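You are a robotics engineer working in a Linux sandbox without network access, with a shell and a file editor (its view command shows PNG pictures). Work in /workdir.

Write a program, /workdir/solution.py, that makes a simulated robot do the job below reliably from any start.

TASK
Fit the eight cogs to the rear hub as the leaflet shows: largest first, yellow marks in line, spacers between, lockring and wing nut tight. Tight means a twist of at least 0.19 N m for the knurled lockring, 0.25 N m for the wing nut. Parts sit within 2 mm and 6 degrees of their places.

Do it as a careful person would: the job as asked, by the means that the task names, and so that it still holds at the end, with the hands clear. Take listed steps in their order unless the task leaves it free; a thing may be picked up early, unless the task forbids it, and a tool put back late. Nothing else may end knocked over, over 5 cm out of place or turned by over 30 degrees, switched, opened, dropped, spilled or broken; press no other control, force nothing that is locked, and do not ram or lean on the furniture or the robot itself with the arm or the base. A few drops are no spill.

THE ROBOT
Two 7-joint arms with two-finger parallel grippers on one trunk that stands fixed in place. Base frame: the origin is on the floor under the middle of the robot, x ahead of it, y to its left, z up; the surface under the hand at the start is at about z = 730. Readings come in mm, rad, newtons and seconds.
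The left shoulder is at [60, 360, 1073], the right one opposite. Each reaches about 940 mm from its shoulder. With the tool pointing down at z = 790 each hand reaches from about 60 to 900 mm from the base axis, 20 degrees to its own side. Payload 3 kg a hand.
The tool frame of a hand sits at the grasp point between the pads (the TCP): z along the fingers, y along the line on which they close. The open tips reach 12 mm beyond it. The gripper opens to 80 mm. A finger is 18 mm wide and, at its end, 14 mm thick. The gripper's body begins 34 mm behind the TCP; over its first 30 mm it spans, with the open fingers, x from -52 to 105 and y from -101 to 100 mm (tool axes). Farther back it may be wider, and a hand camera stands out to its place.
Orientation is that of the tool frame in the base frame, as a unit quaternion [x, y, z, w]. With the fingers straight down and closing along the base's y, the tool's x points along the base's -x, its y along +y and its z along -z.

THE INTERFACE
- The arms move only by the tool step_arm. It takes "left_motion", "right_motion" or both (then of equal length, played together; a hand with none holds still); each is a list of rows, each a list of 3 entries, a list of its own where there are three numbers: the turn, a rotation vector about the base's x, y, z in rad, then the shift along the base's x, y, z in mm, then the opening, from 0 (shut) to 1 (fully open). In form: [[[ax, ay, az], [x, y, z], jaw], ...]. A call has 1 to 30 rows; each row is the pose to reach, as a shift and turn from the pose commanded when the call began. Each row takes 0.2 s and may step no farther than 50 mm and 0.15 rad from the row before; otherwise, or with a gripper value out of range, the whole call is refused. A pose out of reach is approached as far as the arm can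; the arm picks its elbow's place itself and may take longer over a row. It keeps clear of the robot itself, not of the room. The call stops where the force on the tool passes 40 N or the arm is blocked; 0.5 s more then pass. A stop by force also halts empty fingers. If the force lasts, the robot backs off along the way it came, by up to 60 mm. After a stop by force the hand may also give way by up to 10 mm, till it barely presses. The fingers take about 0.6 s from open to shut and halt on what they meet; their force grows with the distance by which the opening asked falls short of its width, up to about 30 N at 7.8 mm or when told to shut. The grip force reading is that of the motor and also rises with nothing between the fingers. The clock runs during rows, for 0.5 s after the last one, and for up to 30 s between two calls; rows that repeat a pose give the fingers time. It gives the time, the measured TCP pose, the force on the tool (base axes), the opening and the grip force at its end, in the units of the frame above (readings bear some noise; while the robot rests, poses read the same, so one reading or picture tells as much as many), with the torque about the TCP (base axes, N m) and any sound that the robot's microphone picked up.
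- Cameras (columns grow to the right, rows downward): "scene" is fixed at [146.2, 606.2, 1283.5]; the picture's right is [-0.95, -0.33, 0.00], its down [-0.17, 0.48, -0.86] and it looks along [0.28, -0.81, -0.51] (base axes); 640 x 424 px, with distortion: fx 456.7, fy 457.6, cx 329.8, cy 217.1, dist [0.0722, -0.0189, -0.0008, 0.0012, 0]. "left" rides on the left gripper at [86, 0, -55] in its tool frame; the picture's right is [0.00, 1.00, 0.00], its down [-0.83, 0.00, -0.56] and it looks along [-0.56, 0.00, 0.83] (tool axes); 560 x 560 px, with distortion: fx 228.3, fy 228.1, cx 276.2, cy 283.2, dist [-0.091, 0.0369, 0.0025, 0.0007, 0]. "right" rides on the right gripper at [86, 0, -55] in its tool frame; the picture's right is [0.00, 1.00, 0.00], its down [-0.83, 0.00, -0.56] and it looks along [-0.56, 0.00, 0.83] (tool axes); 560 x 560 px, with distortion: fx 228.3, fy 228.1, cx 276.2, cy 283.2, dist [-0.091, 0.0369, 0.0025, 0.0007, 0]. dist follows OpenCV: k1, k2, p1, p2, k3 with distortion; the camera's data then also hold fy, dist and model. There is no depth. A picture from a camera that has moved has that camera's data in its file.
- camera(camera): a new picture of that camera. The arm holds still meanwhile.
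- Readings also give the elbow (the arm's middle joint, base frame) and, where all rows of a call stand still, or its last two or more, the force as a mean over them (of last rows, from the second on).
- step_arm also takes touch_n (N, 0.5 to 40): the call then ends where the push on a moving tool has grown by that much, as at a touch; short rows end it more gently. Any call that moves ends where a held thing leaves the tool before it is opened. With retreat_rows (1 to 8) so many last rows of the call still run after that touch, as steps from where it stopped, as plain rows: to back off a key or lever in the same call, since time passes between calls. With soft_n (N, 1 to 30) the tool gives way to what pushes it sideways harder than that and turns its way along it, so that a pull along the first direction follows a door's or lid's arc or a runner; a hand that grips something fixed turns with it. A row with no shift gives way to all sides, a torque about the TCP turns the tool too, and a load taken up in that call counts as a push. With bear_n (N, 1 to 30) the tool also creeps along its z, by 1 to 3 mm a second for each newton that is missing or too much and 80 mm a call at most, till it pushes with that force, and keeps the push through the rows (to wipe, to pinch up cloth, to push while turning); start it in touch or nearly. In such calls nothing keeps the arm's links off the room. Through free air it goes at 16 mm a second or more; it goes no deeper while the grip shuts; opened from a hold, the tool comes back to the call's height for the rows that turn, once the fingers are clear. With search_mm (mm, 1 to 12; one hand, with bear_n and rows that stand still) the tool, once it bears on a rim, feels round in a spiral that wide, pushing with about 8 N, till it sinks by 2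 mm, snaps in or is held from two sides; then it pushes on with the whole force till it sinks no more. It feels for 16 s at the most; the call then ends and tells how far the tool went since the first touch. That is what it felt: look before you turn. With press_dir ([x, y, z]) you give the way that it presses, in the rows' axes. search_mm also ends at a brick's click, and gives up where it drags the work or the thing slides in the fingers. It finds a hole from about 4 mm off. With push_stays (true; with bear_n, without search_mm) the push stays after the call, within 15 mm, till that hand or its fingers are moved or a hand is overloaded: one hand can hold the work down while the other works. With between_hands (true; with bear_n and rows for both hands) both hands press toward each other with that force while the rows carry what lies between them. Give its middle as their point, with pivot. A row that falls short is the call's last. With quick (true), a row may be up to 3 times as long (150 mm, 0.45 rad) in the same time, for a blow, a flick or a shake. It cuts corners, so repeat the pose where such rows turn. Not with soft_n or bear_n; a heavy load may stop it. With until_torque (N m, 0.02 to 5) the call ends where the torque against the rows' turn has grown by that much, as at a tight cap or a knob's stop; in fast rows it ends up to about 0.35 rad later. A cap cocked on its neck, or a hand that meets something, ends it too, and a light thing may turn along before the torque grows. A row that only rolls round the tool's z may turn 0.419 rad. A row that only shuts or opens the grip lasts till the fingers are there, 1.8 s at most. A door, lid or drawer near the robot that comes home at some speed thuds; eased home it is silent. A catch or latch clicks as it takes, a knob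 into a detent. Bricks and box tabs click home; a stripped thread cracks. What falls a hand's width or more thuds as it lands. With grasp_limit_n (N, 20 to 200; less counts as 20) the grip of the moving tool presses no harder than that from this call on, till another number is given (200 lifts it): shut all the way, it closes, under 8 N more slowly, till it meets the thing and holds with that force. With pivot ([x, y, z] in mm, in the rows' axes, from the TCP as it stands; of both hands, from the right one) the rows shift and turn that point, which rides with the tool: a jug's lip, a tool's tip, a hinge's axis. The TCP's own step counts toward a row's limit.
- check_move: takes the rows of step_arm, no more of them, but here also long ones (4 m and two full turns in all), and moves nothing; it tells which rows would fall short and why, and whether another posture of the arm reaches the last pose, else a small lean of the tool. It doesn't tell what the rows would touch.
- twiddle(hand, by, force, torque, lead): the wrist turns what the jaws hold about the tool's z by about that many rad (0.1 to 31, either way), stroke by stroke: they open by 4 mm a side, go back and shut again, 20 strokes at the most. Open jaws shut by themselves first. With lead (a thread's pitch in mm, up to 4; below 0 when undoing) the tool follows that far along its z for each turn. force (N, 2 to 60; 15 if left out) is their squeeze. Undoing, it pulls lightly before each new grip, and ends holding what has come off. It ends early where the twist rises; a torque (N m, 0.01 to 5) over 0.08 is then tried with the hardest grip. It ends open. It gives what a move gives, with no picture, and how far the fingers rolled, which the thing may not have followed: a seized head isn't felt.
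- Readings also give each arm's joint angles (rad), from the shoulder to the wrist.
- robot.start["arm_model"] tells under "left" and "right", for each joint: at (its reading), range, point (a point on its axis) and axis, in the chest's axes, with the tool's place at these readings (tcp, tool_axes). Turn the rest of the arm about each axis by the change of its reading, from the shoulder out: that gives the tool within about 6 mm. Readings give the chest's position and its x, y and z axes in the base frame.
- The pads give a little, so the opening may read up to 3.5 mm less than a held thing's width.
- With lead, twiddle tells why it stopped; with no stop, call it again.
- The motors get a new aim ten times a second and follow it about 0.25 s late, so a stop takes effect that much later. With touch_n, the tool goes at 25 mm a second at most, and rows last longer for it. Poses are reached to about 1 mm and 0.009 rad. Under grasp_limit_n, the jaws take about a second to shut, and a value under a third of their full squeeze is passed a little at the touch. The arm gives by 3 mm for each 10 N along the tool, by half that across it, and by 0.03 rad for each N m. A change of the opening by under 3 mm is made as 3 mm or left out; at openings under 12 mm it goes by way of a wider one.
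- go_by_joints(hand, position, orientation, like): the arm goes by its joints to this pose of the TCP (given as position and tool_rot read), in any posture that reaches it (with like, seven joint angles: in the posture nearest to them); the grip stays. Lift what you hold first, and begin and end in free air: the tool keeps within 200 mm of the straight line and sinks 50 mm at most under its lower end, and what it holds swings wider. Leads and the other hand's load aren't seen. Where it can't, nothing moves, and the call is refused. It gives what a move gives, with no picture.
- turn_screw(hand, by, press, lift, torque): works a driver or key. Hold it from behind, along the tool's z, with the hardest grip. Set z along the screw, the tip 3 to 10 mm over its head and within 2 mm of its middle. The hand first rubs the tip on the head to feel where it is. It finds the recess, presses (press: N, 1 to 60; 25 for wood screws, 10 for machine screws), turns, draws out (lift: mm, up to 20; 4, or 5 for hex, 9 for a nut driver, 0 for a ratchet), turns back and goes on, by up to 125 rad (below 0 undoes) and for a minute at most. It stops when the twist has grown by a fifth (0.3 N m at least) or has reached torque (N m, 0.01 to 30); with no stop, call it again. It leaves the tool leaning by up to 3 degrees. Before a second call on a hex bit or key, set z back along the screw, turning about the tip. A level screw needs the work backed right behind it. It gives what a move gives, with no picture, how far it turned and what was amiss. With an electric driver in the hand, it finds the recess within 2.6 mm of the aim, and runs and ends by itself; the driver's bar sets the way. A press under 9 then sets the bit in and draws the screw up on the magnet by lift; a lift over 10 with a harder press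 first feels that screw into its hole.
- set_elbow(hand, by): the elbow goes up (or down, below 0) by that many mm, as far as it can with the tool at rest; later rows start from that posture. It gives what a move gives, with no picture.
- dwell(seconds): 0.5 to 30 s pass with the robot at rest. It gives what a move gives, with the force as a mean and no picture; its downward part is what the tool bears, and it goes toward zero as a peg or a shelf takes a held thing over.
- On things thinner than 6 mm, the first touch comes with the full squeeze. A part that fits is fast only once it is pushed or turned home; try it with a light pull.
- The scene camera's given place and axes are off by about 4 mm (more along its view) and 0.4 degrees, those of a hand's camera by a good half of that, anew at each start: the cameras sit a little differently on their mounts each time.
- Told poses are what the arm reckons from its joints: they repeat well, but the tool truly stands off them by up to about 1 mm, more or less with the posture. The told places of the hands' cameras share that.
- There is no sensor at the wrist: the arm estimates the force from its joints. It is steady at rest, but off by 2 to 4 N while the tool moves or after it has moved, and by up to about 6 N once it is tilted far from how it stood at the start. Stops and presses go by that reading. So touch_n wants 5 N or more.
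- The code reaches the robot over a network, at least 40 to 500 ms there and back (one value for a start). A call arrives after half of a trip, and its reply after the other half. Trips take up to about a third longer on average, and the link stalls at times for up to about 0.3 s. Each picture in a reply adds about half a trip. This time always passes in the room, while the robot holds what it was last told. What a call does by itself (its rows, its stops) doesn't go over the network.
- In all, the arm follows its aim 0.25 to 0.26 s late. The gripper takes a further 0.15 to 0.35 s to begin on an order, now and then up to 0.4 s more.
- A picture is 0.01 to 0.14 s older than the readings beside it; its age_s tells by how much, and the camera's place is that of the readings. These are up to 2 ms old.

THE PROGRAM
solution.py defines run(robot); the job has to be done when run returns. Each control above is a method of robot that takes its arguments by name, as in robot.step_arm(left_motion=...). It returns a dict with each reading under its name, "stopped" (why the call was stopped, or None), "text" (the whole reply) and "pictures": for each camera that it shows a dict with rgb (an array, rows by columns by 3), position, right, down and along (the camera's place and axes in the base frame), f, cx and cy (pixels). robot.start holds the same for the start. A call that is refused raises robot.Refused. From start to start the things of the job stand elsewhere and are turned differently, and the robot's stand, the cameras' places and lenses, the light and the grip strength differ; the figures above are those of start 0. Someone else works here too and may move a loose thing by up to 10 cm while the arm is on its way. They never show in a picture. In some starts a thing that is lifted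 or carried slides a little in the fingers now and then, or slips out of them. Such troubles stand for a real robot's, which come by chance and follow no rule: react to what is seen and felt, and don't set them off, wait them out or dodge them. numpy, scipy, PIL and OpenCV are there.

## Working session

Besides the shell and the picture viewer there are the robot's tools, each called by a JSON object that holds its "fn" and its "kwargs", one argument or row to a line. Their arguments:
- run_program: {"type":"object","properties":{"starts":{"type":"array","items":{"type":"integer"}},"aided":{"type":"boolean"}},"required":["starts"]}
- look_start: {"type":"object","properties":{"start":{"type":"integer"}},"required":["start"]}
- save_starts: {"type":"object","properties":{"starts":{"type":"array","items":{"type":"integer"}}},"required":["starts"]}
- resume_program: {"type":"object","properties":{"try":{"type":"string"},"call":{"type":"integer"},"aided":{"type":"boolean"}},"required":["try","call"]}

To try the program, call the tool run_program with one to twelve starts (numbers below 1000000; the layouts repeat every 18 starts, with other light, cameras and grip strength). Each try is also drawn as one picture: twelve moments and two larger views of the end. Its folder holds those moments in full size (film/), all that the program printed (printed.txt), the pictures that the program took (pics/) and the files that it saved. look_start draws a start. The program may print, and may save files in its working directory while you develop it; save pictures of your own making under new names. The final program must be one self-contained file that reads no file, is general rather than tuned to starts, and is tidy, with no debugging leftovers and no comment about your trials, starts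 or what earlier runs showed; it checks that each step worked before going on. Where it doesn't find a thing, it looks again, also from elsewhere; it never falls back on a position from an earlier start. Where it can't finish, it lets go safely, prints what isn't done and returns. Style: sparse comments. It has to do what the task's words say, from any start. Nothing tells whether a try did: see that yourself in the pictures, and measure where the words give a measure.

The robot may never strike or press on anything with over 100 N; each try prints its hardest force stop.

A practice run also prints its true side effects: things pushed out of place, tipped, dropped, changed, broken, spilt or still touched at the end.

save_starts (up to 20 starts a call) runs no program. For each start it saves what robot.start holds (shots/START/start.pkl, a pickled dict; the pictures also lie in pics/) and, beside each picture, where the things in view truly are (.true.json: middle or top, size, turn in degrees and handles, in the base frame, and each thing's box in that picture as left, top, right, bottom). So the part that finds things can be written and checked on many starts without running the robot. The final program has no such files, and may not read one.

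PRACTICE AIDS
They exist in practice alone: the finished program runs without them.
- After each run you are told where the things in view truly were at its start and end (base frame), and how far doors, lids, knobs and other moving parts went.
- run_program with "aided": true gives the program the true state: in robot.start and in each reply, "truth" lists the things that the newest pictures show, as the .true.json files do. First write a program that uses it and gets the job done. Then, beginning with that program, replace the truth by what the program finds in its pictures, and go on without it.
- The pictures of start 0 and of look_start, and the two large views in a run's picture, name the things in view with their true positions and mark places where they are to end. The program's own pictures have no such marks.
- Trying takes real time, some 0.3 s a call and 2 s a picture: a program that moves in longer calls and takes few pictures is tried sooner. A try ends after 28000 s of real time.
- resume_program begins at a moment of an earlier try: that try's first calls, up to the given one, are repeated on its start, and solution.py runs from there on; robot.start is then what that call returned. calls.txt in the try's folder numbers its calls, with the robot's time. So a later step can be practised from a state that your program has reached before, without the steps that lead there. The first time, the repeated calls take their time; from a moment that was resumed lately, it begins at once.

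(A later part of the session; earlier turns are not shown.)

{"fn": "run_program", "kwargs": {
  "starts": [18,20,21,22,24,26,29,31,34,35],
  "aided": true
}}

```text
start 18: the program ran to its end; ended at 50 s after 35 calls; force stops 0; side effects: none; picture: runs/018_start18/film.png
truly, at the start (base frame, mm): twenty-one tooth cog middle [445.0, 50.0, 762.0], turned -80.0 degrees; cog spacer middle [550.0, -290.0, 756.0], turned -90.0 degrees; nineteen tooth cog middle [340.0, 145.0, 762.0], turned -115.0 degrees; cog spacer middle [550.0, -370.0, 756.0], turned -90.0 degrees; seventeen tooth cog middle [560.0, 50.0, 762.0], turned -60.0 degrees; cog spacer middle [550.0, -450.0, 756.0], turned -90.0 degrees; sixteen tooth cog middle [560.0, 155.0, 762.0], turned -105.0 degrees; cog spacer middle [475.0, -330.0, 756.0], turned -90.0 degrees; fifteen tooth cog middle [332.0, 35.0, 762.0], turned -90.0 degrees; cog spacer middle [475.0, -410.0, 756.0], turned -90.0 degrees; fourteen tooth cog middle [445.0, 160.0, 762.0], turned -70.0 degrees; cog spacer middle [475.0, -490.0, 756.0], turned -90.0 degrees; thirteen tooth cog middle [560.0, -45.0, 762.0], turned -125.0 degrees; cog spacer middle [400.0, -290.0, 756.0], turned -90.0 degrees; twelve tooth cog middle [445.0, -53.0, 762.0], turned -75.0 degrees; axle sleeve middle [309.0, -126.0, 748.0], turned 16.0 degrees
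truly, at the end (base frame, mm): twenty-one tooth cog middle [445.0, 50.0, 762.0], turned -80.0 degrees; cog spacer middle [550.0, -290.0, 756.0], turned -90.0 degrees; nineteen tooth cog middle [340.0, 145.0, 762.0], turned -115.0 degrees; cog spacer middle [550.0, -370.0, 756.0], turned -90.0 degrees; seventeen tooth cog middle [560.0, 50.0, 762.0], turned -60.0 degrees; cog spacer middle [550.0, -450.0, 756.0], turned -90.0 degrees; sixteen tooth cog middle [560.0, 155.0, 762.0], turned -105.0 degrees; cog spacer middle [475.0, -330.0, 756.0], turned -90.0 degrees; fifteen tooth cog middle [332.0, 35.0, 762.0], turned -90.0 degrees; cog spacer middle [475.0, -410.0, 756.0], turned -90.0 degrees; fourteen tooth cog middle [445.0, 160.0, 762.0], turned -70.0 degrees; cog spacer middle [475.0, -490.0, 756.0], turned -90.0 degrees; thirteen tooth cog middle [560.0, -45.0, 762.0], turned -125.0 degrees; cog spacer middle [400.0, -290.0, 756.0], turned -90.0 degrees; twelve tooth cog middle [445.0, -53.0, 762.0], turned -75.0 degrees; axle sleeve middle [309.0, -126.0, 748.0], turned 16.0 degrees

start 20: the program ran to its end; ended at 49 s after 35 calls; force stops 0; side effects: none; picture: runs/018_start20/film.png
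truly, at the start (base frame, mm): twenty-one tooth cog middle [445.0, 150.0, 762.0], turned -80.0 degrees; cog spacer middle [550.0, -190.0, 756.0], turned -90.0 degrees; nineteen tooth cog middle [340.0, 245.0, 762.0], turned -115.0 degrees; cog spacer middle [550.0, -270.0, 756.0], turned -90.0 degrees; seventeen tooth cog middle [560.0, 150.0, 762.0], turned -60.0 degrees; cog spacer middle [550.0, -350.0, 756.0], turned -90.0 degrees; sixteen tooth cog middle [560.0, 255.0, 762.0], turned -105.0 degrees; cog spacer middle [475.0, -230.0, 756.0], turned -90.0 degrees; fifteen tooth cog middle [332.0, 135.0, 762.0], turned -90.0 degrees; cog spacer middle [475.0, -310.0, 756.0], turned -90.0 degrees; fourteen tooth cog middle [445.0, 260.0, 762.0], turned -70.0 degrees; cog spacer middle [475.0, -390.0, 756.0], turned -90.0 degrees; thirteen tooth cog middle [560.0, 55.0, 762.0], turned -125.0 degrees; cog spacer middle [400.0, -190.0, 756.0], turned -90.0 degrees; twelve tooth cog middle [445.0, 47.0, 762.0], turned -75.0 degrees; axle sleeve middle [420.0, 200.0, 748.0], turned -85.0 degrees
truly, at the end (base frame, mm): twenty-one tooth cog middle [445.0, 150.0, 762.0], turned -80.0 degrees; cog spacer middle [550.0, -190.0, 756.0], turned -90.0 degrees; nineteen tooth cog middle [340.0, 245.0, 762.0], turned -115.0 degrees; cog spacer middle [550.0, -270.0, 756.0], turned -90.0 degrees; seventeen tooth cog middle [560.0, 150.0, 762.0], turned -60.0 degrees; cog spacer middle [550.0, -350.0, 756.0], turned -90.0 degrees; sixteen tooth cog middle [560.0, 255.0, 762.0], turned -105.0 degrees; cog spacer middle [475.0, -230.0, 756.0], turned -90.0 degrees; fifteen tooth cog middle [332.0, 135.0, 762.0], turned -90.0 degrees; cog spacer middle [475.0, -310.0,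 756.0], turned -90.0 degrees; fourteen tooth cog middle [445.0, 260.0, 762.0], turned -70.0 degrees; cog spacer middle [475.0, -390.0, 756.0], turned -90.0 degrees; thirteen tooth cog middle [560.0, 55.0, 762.0], turned -125.0 degrees; cog spacer middle [400.0, -190.0, 756.0], turned -90.0 degrees; twelve tooth cog middle [445.0, 47.0, 762.0], turned -75.0 degrees; axle sleeve middle [420.0, 200.0, 748.0], turned -85.0 degrees

start 21: the program ran to its end; ended at 47 s after 35 calls; force stops 0; side effects: none; picture: runs/018_start21/film.png
truly, at the start (base frame, mm): twenty-one tooth cog middle [495.0, 200.0, 762.0], turned -80.0 degrees; cog spacer middle [600.0, -140.0, 756.0], turned -90.0 degrees; nineteen tooth cog middle [390.0, 295.0, 762.0], turned -115.0 degrees; cog spacer middle [600.0, -220.0, 756.0], turned -90.0 degrees; seventeen tooth cog middle [610.0, 200.0, 762.0], turned -60.0 degrees; cog spacer middle [600.0, -300.0, 756.0], turned -90.0 degrees; sixteen tooth cog middle [610.0, 305.0, 762.0], turned -105.0 degrees; cog spacer middle [525.0, -180.0, 756.0], turned -90.0 degrees; fifteen tooth cog middle [382.0, 185.0, 762.0], turned -90.0 degrees; cog spacer middle [525.0, -260.0, 756.0], turned -90.0 degrees; fourteen tooth cog middle [495.0, 310.0, 762.0], turned -70.0 degrees; cog spacer middle [525.0, -340.0, 756.0], turned -90.0 degrees; thirteen tooth cog middle [610.0, 105.0, 762.0], turned -125.0 degrees; cog spacer middle [450.0, -140.0, 756.0], turned -90.0 degrees; twelve tooth cog middle [495.0, 97.0, 762.0], turned -75.0 degrees; axle sleeve middle [653.0, -27.0, 748.0], turned 110.0 degrees
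truly, at the end (base frame, mm): twenty-one tooth cog middle [495.0, 200.0, 762.0], turned -80.0 degrees; cog spacer middle [600.0, -140.0, 756.0], turned -90.0 degrees; nineteen tooth cog middle [390.0, 295.0, 762.0], turned -115.0 degrees; cog spacer middle [600.0, -220.0, 756.0], turned -90.0 degrees; seventeen tooth cog middle [610.0, 200.0, 762.0], turned -60.0 degrees; cog spacer middle [600.0, -300.0, 756.0], turned -90.0 degrees; sixteen tooth cog middle [610.0, 305.0, 762.0], turned -105.0 degrees; cog spacer middle [525.0, -180.0, 756.0], turned -90.0 degrees; fifteen tooth cog middle [382.0, 185.0, 762.0], turned -90.0 degrees; cog spacer middle [525.0, -260.0, 756.0], turned -90.0 degrees; fourteen tooth cog middle [495.0, 310.0, 762.0], turned -70.0 degrees; cog spacer middle [525.0, -340.0, 756.0], turned -90.0 degrees; thirteen tooth cog middle [610.0, 105.0, 762.0], turned -125.0 degrees; cog spacer middle [450.0, -140.0, 756.0], turned -90.0 degrees; twelve tooth cog middle [495.0, 97.0, 762.0], turned -75.0 degrees; axle sleeve middle [653.0, -27.0, 748.0], turned 110.0 degrees

start 22: the program ran to its end; ended at 42 s after 35 calls; force stops 0; side effects: none; picture: runs/018_start22/film.png
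truly, at the start (base frame, mm): twenty-one tooth cog middle [445.0, 150.0, 762.0], turned -80.0 degrees; cog spacer middle [550.0, -190.0, 756.0], turned -90.0 degrees; nineteen tooth cog middle [340.0, 245.0, 762.0], turned -115.0 degrees; cog spacer middle [550.0, -270.0, 756.0], turned -90.0 degrees; seventeen tooth cog middle [560.0, 150.0, 762.0], turned -60.0 degrees; cog spacer middle [550.0, -350.0, 756.0], turned -90.0 degrees; sixteen tooth cog middle [560.0, 255.0, 762.0], turned -105.0 degrees; cog spacer middle [475.0, -230.0, 756.0], turned -90.0 degrees; fifteen tooth cog middle [332.0, 135.0, 762.0], turned -90.0 degrees; cog spacer middle [475.0, -310.0, 756.0], turned -90.0 degrees; fourteen tooth cog middle [445.0, 260.0, 762.0], turned -70.0 degrees; cog spacer middle [475.0, -390.0, 756.0], turned -90.0 degrees; thirteen tooth cog middle [560.0, 55.0, 762.0], turned -125.0 degrees; cog spacer middle [400.0, -190.0, 756.0], turned -90.0 degrees; twelve tooth cog middle [445.0, 47.0, 762.0], turned -75.0 degrees; axle sleeve middle [265.0, -247.0, 739.0], turned 88.0 degrees
truly, at the end (base frame, mm): twenty-one tooth cog middle [445.0, 150.0, 762.0], turned -80.0 degrees; cog spacer middle [550.0, -190.0, 756.0], turned -90.0 degrees; nineteen tooth cog middle [340.0, 245.0, 762.0], turned -115.0 degrees; cog spacer middle [550.0, -270.0, 756.0], turned -90.0 degrees; seventeen tooth cog middle [560.0, 150.0, 762.0], turned -60.0 degrees; cog spacer middle [550.0, -350.0, 756.0], turned -90.0 degrees; sixteen tooth cog middle [560.0, 255.0, 762.0], turned -105.0 degrees; cog spacer middle [475.0, -230.0, 756.0], turned -90.0 degrees; fifteen tooth cog middle [332.0, 135.0, 762.0], turned -90.0 degrees; cog spacer middle [475.0, -310.0,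 756.0], turned -90.0 degrees; fourteen tooth cog middle [445.0, 260.0, 762.0], turned -70.0 degrees; cog spacer middle [475.0, -390.0, 756.0], turned -90.0 degrees; thirteen tooth cog middle [560.0, 55.0, 762.0], turned -125.0 degrees; cog spacer middle [400.0, -190.0, 756.0], turned -90.0 degrees; twelve tooth cog middle [445.0, 47.0, 762.0], turned -75.0 degrees; axle sleeve middle [265.0, -247.0, 739.0], turned 88.0 degrees

start 24: the program ran to its end; ended at 51 s after 35 calls; force stops 0; side effects: none; picture: runs/018_start24/film.png
truly, at the start (base frame, mm): twenty-one tooth cog middle [545.0, 100.0, 762.0], turned -80.0 degrees; cog spacer middle [650.0, -240.0, 756.0], turned -90.0 degrees; nineteen tooth cog middle [440.0, 195.0, 762.0], turned -115.0 degrees; cog spacer middle [650.0, -320.0, 756.0], turned -90.0 degrees; seventeen tooth cog middle [660.0, 100.0, 762.0], turned -60.0 degrees; cog spacer middle [650.0, -400.0, 756.0], turned -90.0 degrees; sixteen tooth cog middle [660.0, 205.0, 762.0], turned -105.0 degrees; cog spacer middle [575.0, -280.0, 756.0], turned -90.0 degrees; fifteen tooth cog middle [432.0, 85.0, 762.0], turned -90.0 degrees; cog spacer middle [575.0, -360.0, 756.0], turned -90.0 degrees; fourteen tooth cog middle [545.0, 210.0, 762.0], turned -70.0 degrees; cog spacer middle [575.0, -440.0, 756.0], turned -90.0 degrees; thirteen tooth cog middle [660.0, 5.0, 762.0], turned -125.0 degrees; cog spacer middle [500.0, -240.0, 756.0], turned -90.0 degrees; twelve tooth cog middle [545.0, -3.0, 762.0], turned -75.0 degrees; axle sleeve middle [695.0, -82.0, 748.0], turned -22.0 degrees
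truly, at the end (base frame, mm): twenty-one tooth cog middle [545.0, 100.0, 762.0], turned -80.0 degrees; cog spacer middle [650.0, -240.0, 756.0], turned -90.0 degrees; nineteen tooth cog middle [440.0, 195.0, 762.0], turned -115.0 degrees; cog spacer middle [650.0, -320.0, 756.0], turned -90.0 degrees; seventeen tooth cog middle [660.0, 100.0, 762.0], turned -60.0 degrees; cog spacer middle [650.0, -400.0, 756.0], turned -90.0 degrees; sixteen tooth cog middle [660.0, 205.0, 762.0], turned -105.0 degrees; cog spacer middle [575.0, -280.0, 756.0], turned -90.0 degrees; fifteen tooth cog middle [432.0, 85.0, 762.0], turned -90.0 degrees; cog spacer middle [575.0, -360.0, 756.0], turned -90.0 degrees; fourteen tooth cog middle [545.0, 210.0, 762.0], turned -70.0 degrees; cog spacer middle [575.0, -440.0, 756.0], turned -90.0 degrees; thirteen tooth cog middle [660.0, 5.0, 762.0], turned -125.0 degrees; cog spacer middle [500.0, -240.0, 756.0], turned -90.0 degrees; twelve tooth cog middle [545.0, -3.0, 762.0], turned -75.0 degrees; axle sleeve middle [695.0, -82.0, 748.0], turned -22.0 degrees

start 26: the program ran to its end; ended at 59 s after 35 calls; force stops 0; side effects: none; picture: runs/018_start26/film.png
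truly, at the start (base frame, mm): twenty-one tooth cog middle [445.0, 150.0, 762.0], turned -80.0 degrees; cog spacer middle [550.0, -190.0, 756.0], turned -90.0 degrees; nineteen tooth cog middle [340.0, 245.0, 762.0], turned -115.0 degrees; cog spacer middle [550.0, -270.0, 756.0], turned -90.0 degrees; seventeen tooth cog middle [560.0, 150.0, 762.0], turned -60.0 degrees; cog spacer middle [550.0, -350.0, 756.0], turned -90.0 degrees; sixteen tooth cog middle [560.0, 255.0, 762.0], turned -105.0 degrees; cog spacer middle [475.0, -230.0, 756.0], turned -90.0 degrees; fifteen tooth cog middle [332.0, 135.0, 762.0], turned -90.0 degrees; cog spacer middle [475.0, -310.0, 756.0], turned -90.0 degrees; fourteen tooth cog middle [445.0, 260.0, 762.0], turned -70.0 degrees; cog spacer middle [475.0, -390.0, 756.0], turned -90.0 degrees; thirteen tooth cog middle [560.0, 55.0, 762.0], turned -125.0 degrees; cog spacer middle [400.0, -190.0, 756.0], turned -90.0 degrees; twelve tooth cog middle [445.0, 47.0, 762.0], turned -75.0 degrees; axle sleeve middle [491.0, 113.0, 748.0], turned -179.0 degrees
truly, at the end (base frame, mm): twenty-one tooth cog middle [445.0, 150.0, 762.0], turned -80.0 degrees; cog spacer middle [550.0, -190.0, 756.0], turned -90.0 degrees; nineteen tooth cog middle [340.0, 245.0, 762.0], turned -115.0 degrees; cog spacer middle [550.0, -270.0, 756.0], turned -90.0 degrees; seventeen tooth cog middle [560.0, 150.0, 762.0], turned -60.0 degrees; cog spacer middle [550.0, -350.0, 756.0], turned -90.0 degrees; sixteen tooth cog middle [560.0, 255.0, 762.0], turned -105.0 degrees; cog spacer middle [475.0, -230.0, 756.0], turned -90.0 degrees; fifteen tooth cog middle [332.0, 135.0, 762.0], turned -90.0 degrees; cog spacer middle [475.0, -310.0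, 756.0], turned -90.0 degrees; fourteen tooth cog middle [445.0, 260.0, 762.0], turned -70.0 degrees; cog spacer middle [475.0, -390.0, 756.0], turned -90.0 degrees; thirteen tooth cog middle [560.0, 55.0, 762.0], turned -125.0 degrees; cog spacer middle [400.0, -190.0, 756.0], turned -90.0 degrees; twelve tooth cog middle [445.0, 47.0, 762.0], turned -75.0 degrees; axle sleeve middle [491.0, 113.0, 748.0], turned -179.0 degrees

start 29: the program ran to its end; ended at 52 s after 35 calls; force stops 0; side effects: none; picture: runs/018_start29/film.png
truly, at the start (base frame, mm): twenty-one tooth cog middle [445.0, 150.0, 762.0], turned -80.0 degrees; cog spacer middle [550.0, -190.0, 756.0], turned -90.0 degrees; nineteen tooth cog middle [340.0, 245.0, 762.0], turned -115.0 degrees; cog spacer middle [550.0, -270.0, 756.0], turned -90.0 degrees; seventeen tooth cog middle [560.0, 150.0, 762.0], turned -60.0 degrees; cog spacer middle [550.0, -350.0, 756.0], turned -90.0 degrees; sixteen tooth cog middle [560.0, 255.0, 762.0], turned -105.0 degrees; cog spacer middle [475.0, -230.0, 756.0], turned -90.0 degrees; fifteen tooth cog middle [332.0, 135.0, 762.0], turned -90.0 degrees; cog spacer middle [475.0, -310.0, 756.0], turned -90.0 degrees; fourteen tooth cog middle [445.0, 260.0, 762.0], turned -70.0 degrees; cog spacer middle [475.0, -390.0, 756.0], turned -90.0 degrees; thirteen tooth cog middle [560.0, 55.0, 762.0], turned -125.0 degrees; cog spacer middle [400.0, -190.0, 756.0], turned -90.0 degrees; twelve tooth cog middle [445.0, 47.0, 762.0], turned -75.0 degrees; axle sleeve middle [485.0, 240.0, 748.0], turned -100.0 degrees
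truly, at the end (base frame, mm): twenty-one tooth cog middle [445.0, 150.0, 762.0], turned -80.0 degrees; cog spacer middle [550.0, -190.0, 756.0], turned -90.0 degrees; nineteen tooth cog middle [340.0, 245.0, 762.0], turned -115.0 degrees; cog spacer middle [550.0, -270.0, 756.0], turned -90.0 degrees; seventeen tooth cog middle [560.0, 150.0, 762.0], turned -60.0 degrees; cog spacer middle [550.0, -350.0, 756.0], turned -90.0 degrees; sixteen tooth cog middle [560.0, 255.0, 762.0], turned -105.0 degrees; cog spacer middle [475.0, -230.0, 756.0], turned -90.0 degrees; fifteen tooth cog middle [332.0, 135.0, 762.0], turned -90.0 degrees; cog spacer middle [475.0, -310.0, 756.0], turned -90.0 degrees; fourteen tooth cog middle [445.0, 260.0, 762.0], turned -70.0 degrees; cog spacer middle [475.0, -390.0, 756.0], turned -90.0 degrees; thirteen tooth cog middle [560.0, 55.0, 762.0], turned -125.0 degrees; cog spacer middle [400.0, -190.0, 756.0], turned -90.0 degrees; twelve tooth cog middle [445.0, 47.0, 762.0], turned -75.0 degrees; axle sleeve middle [485.0, 240.0, 748.0], turned -100.0 degrees

start 31: the program ran to its end; ended at 52 s after 35 calls; force stops 0; side effects: none; picture: runs/018_start31/film.png
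truly, at the start (base frame, mm): twenty-one tooth cog middle [445.0, 150.0, 762.0], turned -80.0 degrees; cog spacer middle [550.0, -190.0, 756.0], turned -90.0 degrees; nineteen tooth cog middle [340.0, 245.0, 762.0], turned -115.0 degrees; cog spacer middle [550.0, -270.0, 756.0], turned -90.0 degrees; seventeen tooth cog middle [560.0, 150.0, 762.0], turned -60.0 degrees; cog spacer middle [550.0, -350.0, 756.0], turned -90.0 degrees; sixteen tooth cog middle [560.0, 255.0, 762.0], turned -105.0 degrees; cog spacer middle [475.0, -230.0, 756.0], turned -90.0 degrees; fifteen tooth cog middle [332.0, 135.0, 762.0], turned -90.0 degrees; cog spacer middle [475.0, -310.0, 756.0], turned -90.0 degrees; fourteen tooth cog middle [445.0, 260.0, 762.0], turned -70.0 degrees; cog spacer middle [475.0, -390.0, 756.0], turned -90.0 degrees; thirteen tooth cog middle [560.0, 55.0, 762.0], turned -125.0 degrees; cog spacer middle [400.0, -190.0, 756.0], turned -90.0 degrees; twelve tooth cog middle [445.0, 47.0, 762.0], turned -75.0 degrees; axle sleeve middle [383.0, -237.0, 748.0], turned -109.0 degrees
truly, at the end (base frame, mm): twenty-one tooth cog middle [445.0, 150.0, 762.0], turned -80.0 degrees; cog spacer middle [550.0, -190.0, 756.0], turned -90.0 degrees; nineteen tooth cog middle [340.0, 245.0, 762.0], turned -115.0 degrees; cog spacer middle [550.0, -270.0, 756.0], turned -90.0 degrees; seventeen tooth cog middle [560.0, 150.0, 762.0], turned -60.0 degrees; cog spacer middle [550.0, -350.0, 756.0], turned -90.0 degrees; sixteen tooth cog middle [560.0, 255.0, 762.0], turned -105.0 degrees; cog spacer middle [475.0, -230.0, 756.0], turned -90.0 degrees; fifteen tooth cog middle [332.0, 135.0, 762.0], turned -90.0 degrees; cog spacer middle [475.0, -310.0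, 756.0], turned -90.0 degrees; fourteen tooth cog middle [445.0, 260.0, 762.0], turned -70.0 degrees; cog spacer middle [475.0, -390.0, 756.0], turned -90.0 degrees; thirteen tooth cog middle [560.0, 55.0, 762.0], turned -125.0 degrees; cog spacer middle [400.0, -190.0, 756.0], turned -90.0 degrees; twelve tooth cog middle [445.0, 47.0, 762.0], turned -75.0 degrees; axle sleeve middle [383.0, -237.0, 748.0], turned -109.0 degrees

start 34: the program ran to its end; ended at 49 s after 35 calls; force stops 0; side effects: none; picture: runs/018_start34/film.png
truly, at the start (base frame, mm): twenty-one tooth cog middle [545.0, 150.0, 762.0], turned -80.0 degrees; cog spacer middle [650.0, -190.0, 756.0], turned -90.0 degrees; nineteen tooth cog middle [440.0, 245.0, 762.0], turned -115.0 degrees; cog spacer middle [650.0, -270.0, 756.0], turned -90.0 degrees; seventeen tooth cog middle [660.0, 150.0, 762.0], turned -60.0 degrees; cog spacer middle [650.0, -350.0, 756.0], turned -90.0 degrees; sixteen tooth cog middle [660.0, 255.0, 762.0], turned -105.0 degrees; cog spacer middle [575.0, -230.0, 756.0], turned -90.0 degrees; fifteen tooth cog middle [432.0, 135.0, 762.0], turned -90.0 degrees; cog spacer middle [575.0, -310.0, 756.0], turned -90.0 degrees; fourteen tooth cog middle [545.0, 260.0, 762.0], turned -70.0 degrees; cog spacer middle [575.0, -390.0, 756.0], turned -90.0 degrees; thirteen tooth cog middle [660.0, 55.0, 762.0], turned -125.0 degrees; cog spacer middle [500.0, -190.0, 756.0], turned -90.0 degrees; twelve tooth cog middle [545.0, 47.0, 762.0], turned -75.0 degrees; axle sleeve middle [542.0, 93.0, 748.0], turned -55.0 degrees
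truly, at the end (base frame, mm): twenty-one tooth cog middle [545.0, 150.0, 762.0], turned -80.0 degrees; cog spacer middle [650.0, -190.0, 756.0], turned -90.0 degrees; nineteen tooth cog middle [440.0, 245.0, 762.0], turned -115.0 degrees; cog spacer middle [650.0, -270.0, 756.0], turned -90.0 degrees; seventeen tooth cog middle [660.0, 150.0, 762.0], turned -60.0 degrees; cog spacer middle [650.0, -350.0, 756.0], turned -90.0 degrees; sixteen tooth cog middle [660.0, 255.0, 762.0], turned -105.0 degrees; cog spacer middle [575.0, -230.0, 756.0], turned -90.0 degrees; fifteen tooth cog middle [432.0, 135.0, 762.0], turned -90.0 degrees; cog spacer middle [575.0, -310.0, 756.0], turned -90.0 degrees; fourteen tooth cog middle [545.0, 260.0, 762.0], turned -70.0 degrees; cog spacer middle [575.0, -390.0, 756.0], turned -90.0 degrees; thirteen tooth cog middle [660.0, 55.0, 762.0], turned -125.0 degrees; cog spacer middle [500.0, -190.0, 756.0], turned -90.0 degrees; twelve tooth cog middle [545.0, 47.0, 762.0], turned -75.0 degrees; axle sleeve middle [542.0, 93.0, 748.0], turned -55.0 degrees

start 35: the program ran to its end; ended at 55 s after 35 calls; force stops 0; side effects: none; picture: runs/018_start35/film.png
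truly, at the start (base frame, mm): twenty-one tooth cog middle [495.0, 50.0, 762.0], turned -80.0 degrees; cog spacer middle [600.0, -290.0, 756.0], turned -90.0 degrees; nineteen tooth cog middle [390.0, 145.0, 762.0], turned -115.0 degrees; cog spacer middle [600.0, -370.0, 756.0], turned -90.0 degrees; seventeen tooth cog middle [610.0, 50.0, 762.0], turned -60.0 degrees; cog spacer middle [600.0, -450.0, 756.0], turned -90.0 degrees; sixteen tooth cog middle [610.0, 155.0, 762.0], turned -105.0 degrees; cog spacer middle [525.0, -330.0, 756.0], turned -90.0 degrees; fifteen tooth cog middle [382.0, 35.0, 762.0], turned -90.0 degrees; cog spacer middle [525.0, -410.0, 756.0], turned -90.0 degrees; fourteen tooth cog middle [495.0, 160.0, 762.0], turned -70.0 degrees; cog spacer middle [525.0, -490.0, 756.0], turned -90.0 degrees; thirteen tooth cog middle [610.0, -45.0, 762.0], turned -125.0 degrees; cog spacer middle [450.0, -290.0, 756.0], turned -90.0 degrees; twelve tooth cog middle [495.0, -53.0, 762.0], turned -75.0 degrees; axle sleeve middle [348.0, 88.0, 748.0], turned -49.0 degrees
truly, at the end (base frame, mm): twenty-one tooth cog middle [495.0, 50.0, 762.0], turned -80.0 degrees; cog spacer middle [600.0, -290.0, 756.0], turned -90.0 degrees; nineteen tooth cog middle [390.0, 145.0, 762.0], turned -115.0 degrees; cog spacer middle [600.0, -370.0, 756.0], turned -90.0 degrees; seventeen tooth cog middle [610.0, 50.0, 762.0], turned -60.0 degrees; cog spacer middle [600.0, -450.0, 756.0], turned -90.0 degrees; sixteen tooth cog middle [610.0, 155.0, 762.0], turned -105.0 degrees; cog spacer middle [525.0, -330.0, 756.0], turned -90.0 degrees; fifteen tooth cog middle [382.0, 35.0, 762.0], turned -90.0 degrees; cog spacer middle [525.0, -410.0, 756.0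], turned -90.0 degrees; fourteen tooth cog middle [495.0, 160.0, 762.0], turned -70.0 degrees; cog spacer middle [525.0, -490.0, 756.0], turned -90.0 degrees; thirteen tooth cog middle [610.0, -45.0, 762.0], turned -125.0 degrees; cog spacer middle [450.0, -290.0, 756.0], turned -90.0 degrees; twelve tooth cog middle [495.0, -53.0, 762.0], turned -75.0 degrees; axle sleeve middle [348.0, 88.0, 748.0], turned -49.0 degrees
```

```bash
cd /workdir; ls; ls dev runs; cat dev/base.py; cat dev/cam.py
```

```text
dev
pics
runs
shots
solution.py
start0
dev:
base.py
cam.py
fit.py
kin.py
mont.py

runs:
002_start0
003_start0
004_start0
005_start0
006_start0
007_start0
008_start0
008_start10
008_start13
008_start9
009_start0
009_start9
010_start9
011_start6
012_start6
013_start0
013_start10
013_start6
013_start9
014_start9
015_start9
016_start9
017_start0
017_start13
017_start16
017_start6
017_start9
018_start18
018_start20
018_start21
018_start22
018_start24
018_start26
018_start29
018_start31
018_start34
018_start35
import numpy as np, cv2, time, pickle, json
from scipy.spatial.transform import Rotation as Rot

DOWN = np.array([[-1., 0, 0], [0, 1, 0], [0, 0, -1]])
def Rz(a): return Rot.from_rotvec([0, 0, a]).as_matrix()
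def Ry(a): return Rot.from_rotvec([0, a, 0]).as_matrix()
def Rx(a): return Rot.from_rotvec([a, 0, 0]).as_matrix()

class Arm:
    def __init__(s, robot, side):
        s.r, s.side = robot, side
        s.p = np.array(robot.start[side + '_position'], float)
        s.R = Rot.from_quat(robot.start[side + '_tool_rot']).as_matrix()
        s.jaw = robot.start[side + '_width'] / 80
        s.jaw = min(1, s.jaw)
        s.last = robot.start
    def go(s, p=None, R=None, jaw=None, step=40, hold=0, **kw):
        p = s.p if p is None else np.array(p, float)
        R = s.R if R is None else R
        jaw = s.jaw if jaw is None else jaw
        while True:
            d = p - s.p
            w = Rot.from_matrix(R @ s.R.T).as_rotvec()
            n = max(1, int(np.ceil(max(np.linalg.norm(d) / step, np.linalg.norm(w) / 0.13))))
            m = min(n, 30 - hold)
            rows = [[(w * k / n).tolist(), (d * k / n).tolist(), jaw] for k in range(1, m + 1)]
            if m == n: rows += [rows[-1]] * hold
            out = s.r.step_arm(**{s.side + '_motion': rows}, **kw)
            s.last = out
            s.jaw = jaw
            if out['stopped']:
                s.p = np.array(out[s.side + '_position'], float)
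                s.R = Rot.from_quat(out[s.side + '_tool_rot']).as_matrix()
                print('STOP', out['stopped'][:90])
                return out
            s.p = s.p + d * m / n
            s.R = Rot.from_rotvec(w * m / n).as_matrix() @ s.R
            if m == n: return out
    def cam_to(s, c, R):
        return s.go(np.array(c, float) - R @ [86, 0, -55], R)
    def pose(s):
        return np.array(s.last[s.side + '_position'], float), Rot.from_quat(s.last[s.side + '_tool_rot']).as_matrix()
    def rd(s, k): return s.last[s.side + '_' + k]
    def exact(s, p, R, n=2, verbose=False, **kw):
        p = np.array(p, float)
        o = s.go(p, R, hold=1, **kw)
        for i in range(n):
            q, Q = s.pose()
            w = Rot.from_matrix(R @ Q.T).as_rotvec()
            if verbose: print('   err', np.round(p - q, 2), np.round(w, 4))
            if np.linalg.norm(p - q) < 0.15 and np.linalg.norm(w) < 0.002: break
            o = s.go(s.p + p - q, Rot.from_rotvec(w).as_matrix() @ s.R, hold=1, **kw)
        return o
    def grip(s, jaw, **kw):
        return s.go(jaw=jaw, hold=3, **kw)

def ori(yaw, tilt, roll=0):
    return Rz(np.radians(yaw)) @ Ry(np.radians(tilt)) @ DOWN @ Rz(np.radians(roll))
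def show(tag, A, n=None):
    t = [(t['centre'], t['yaw'], t['tilt']) for t in thing(A.last, n)] if n else ''
    print(tag, 'w', A.rd('width'), 'f', A.rd('finger_force'), 'F', A.rd('ft_force'), 'p', A.rd('position'), t, A.last.get('sound', ''))
SLEEVES = [(309,-126),(371,99),(420,200),(653,-27),(265,-247),(578,-242),(695,-82),(658,-40),(491,113),(318,-201),(559,-31),(485,240),(516,124),(383,-237),(376,255),(395,-386),(542,93),(348,88)]
def thing(o, n): return [t for t in o['truth'] if t['name'].startswith(n)]
def layout(robot):
    s = thing(robot.start, 'axle')
    if not s: return -1
    return int(np.argmin([np.hypot(s[0]['centre'][0] - x, s[0]['centre'][1] - y) for x, y in SLEEVES]))
import builtins
_log = open('log.txt', 'w')
def print(*a, **k):
    builtins.print(*a, **k, file=_log); _log.flush()
np.set_printoptions(suppress=True, linewidth=200)
def notes(o): return [l[:260] for l in o['text'].split('\n') if not l.startswith(('left_', 'right_', 'time', 'chest', 'truth'))]
def sync(A, o):
    A.last = o; A.p, A.R = A.pose(); return o
import numpy as np, cv2, json
class Cam:
    def __init__(s, d, rgb=None):
        s.p=np.array(d['position'],float)
        M=np.array([d['right'],d['down'],d['along']],float).T
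        u,_,vt=np.linalg.svd(M); s.R=u@vt
        s.fx,s.fy,s.cx,s.cy=d['f'],d.get('fy',d['f']),d['cx'],d['cy']
        s.dist=np.array(d.get('dist',[0]*5),float)
        s.rgb=d.get('rgb',rgb)
    @staticmethod
    def load(png):
        return Cam(json.load(open(png[:-4]+'.json')), cv2.imread(png)[:,:,::-1].copy())
    def proj(s,P):
        q=(np.asarray(P,float)-s.p)@s.R
        z=np.maximum(q[...,2],1e-3)
        x,y=q[...,0]/z,q[...,1]/z
        k1,k2,p1,p2,k3=s.dist
        r2=x*x+y*y; g=1+r2*(k1+r2*(k2+r2*k3))
        return np.stack([s.fx*(x*g+2*p1*x*y+p2*(r2+2*x*x))+s.cx, s.fy*(y*g+p1*(r2+2*y*y)+2*p2*x*y)+s.cy],-1)
    def ray(s,uv):
        uv=np.asarray(uv,float)
        xd,yd=(uv[...,0]-s.cx)/s.fx,(uv[...,1]-s.cy)/s.fy
        k1,k2,p1,p2,k3=s.dist
        x,y=xd.copy(),yd.copy()
        for _ in range(30):
            r2=x*x+y*y; g=1+r2*(k1+r2*(k2+r2*k3))
            x,y=x+0.7*((xd-2*p1*x*y-p2*(r2+2*x*x))/g-x),y+0.7*((yd-p1*(r2+2*y*y)-2*p2*x*y)/g-y)
        d=np.stack([x,y,np.ones_like(x)],-1)@s.R.T
        return d/np.linalg.norm(d,axis=-1,keepdims=True)
    def at(s,uv,z):
        d=s.ray(uv); return s.p+d*((z-s.p[2])/d[...,2])[...,None]
    def plane(s,o,ex,ey,w,h,res):
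        a=(np.arange(int(w/res))+.5)*res-w/2; b=(np.arange(int(h/res))+.5)*res-h/2
        P=np.array(o,float)+a[None,:,None]*np.array(ex,float)+b[:,None,None]*np.array(ey,float)
        uv=s.proj(P).astype(np.float32)
        return cv2.remap(s.rgb,uv[...,0],uv[...,1],cv2.INTER_CUBIC)
    def top(s,c,w,h,res):
        # picture right = +y, down = +x (as the hand camera sees it)
        return s.plane(c,[0,1,0],[1,0,0],w,h,res)
def save(f,im): cv2.imwrite(f,np.ascontiguousarray(im[:,:,::-1]) if im.ndim==3 else im)
def grid(ims,cols):
    h=max(i.shape[0] for i in ims); w=max(i.shape[1] for i in ims)
    rows=(len(ims)+cols-1)//cols
    W=np.zeros((rows*h,cols*w,3),np.uint8)
    for k,i in enumerate(ims):
        if i.ndim==2: i=np.dstack([i]*3)
        W[(k//cols)*h:(k//cols)*h+i.shape[0],(k%cols)*w:(k%cols)*w+i.shape[1]]=i
    return W
def bright(im,g=0.7): return (255*(im/255.)**g).astype(np.uint8)
```

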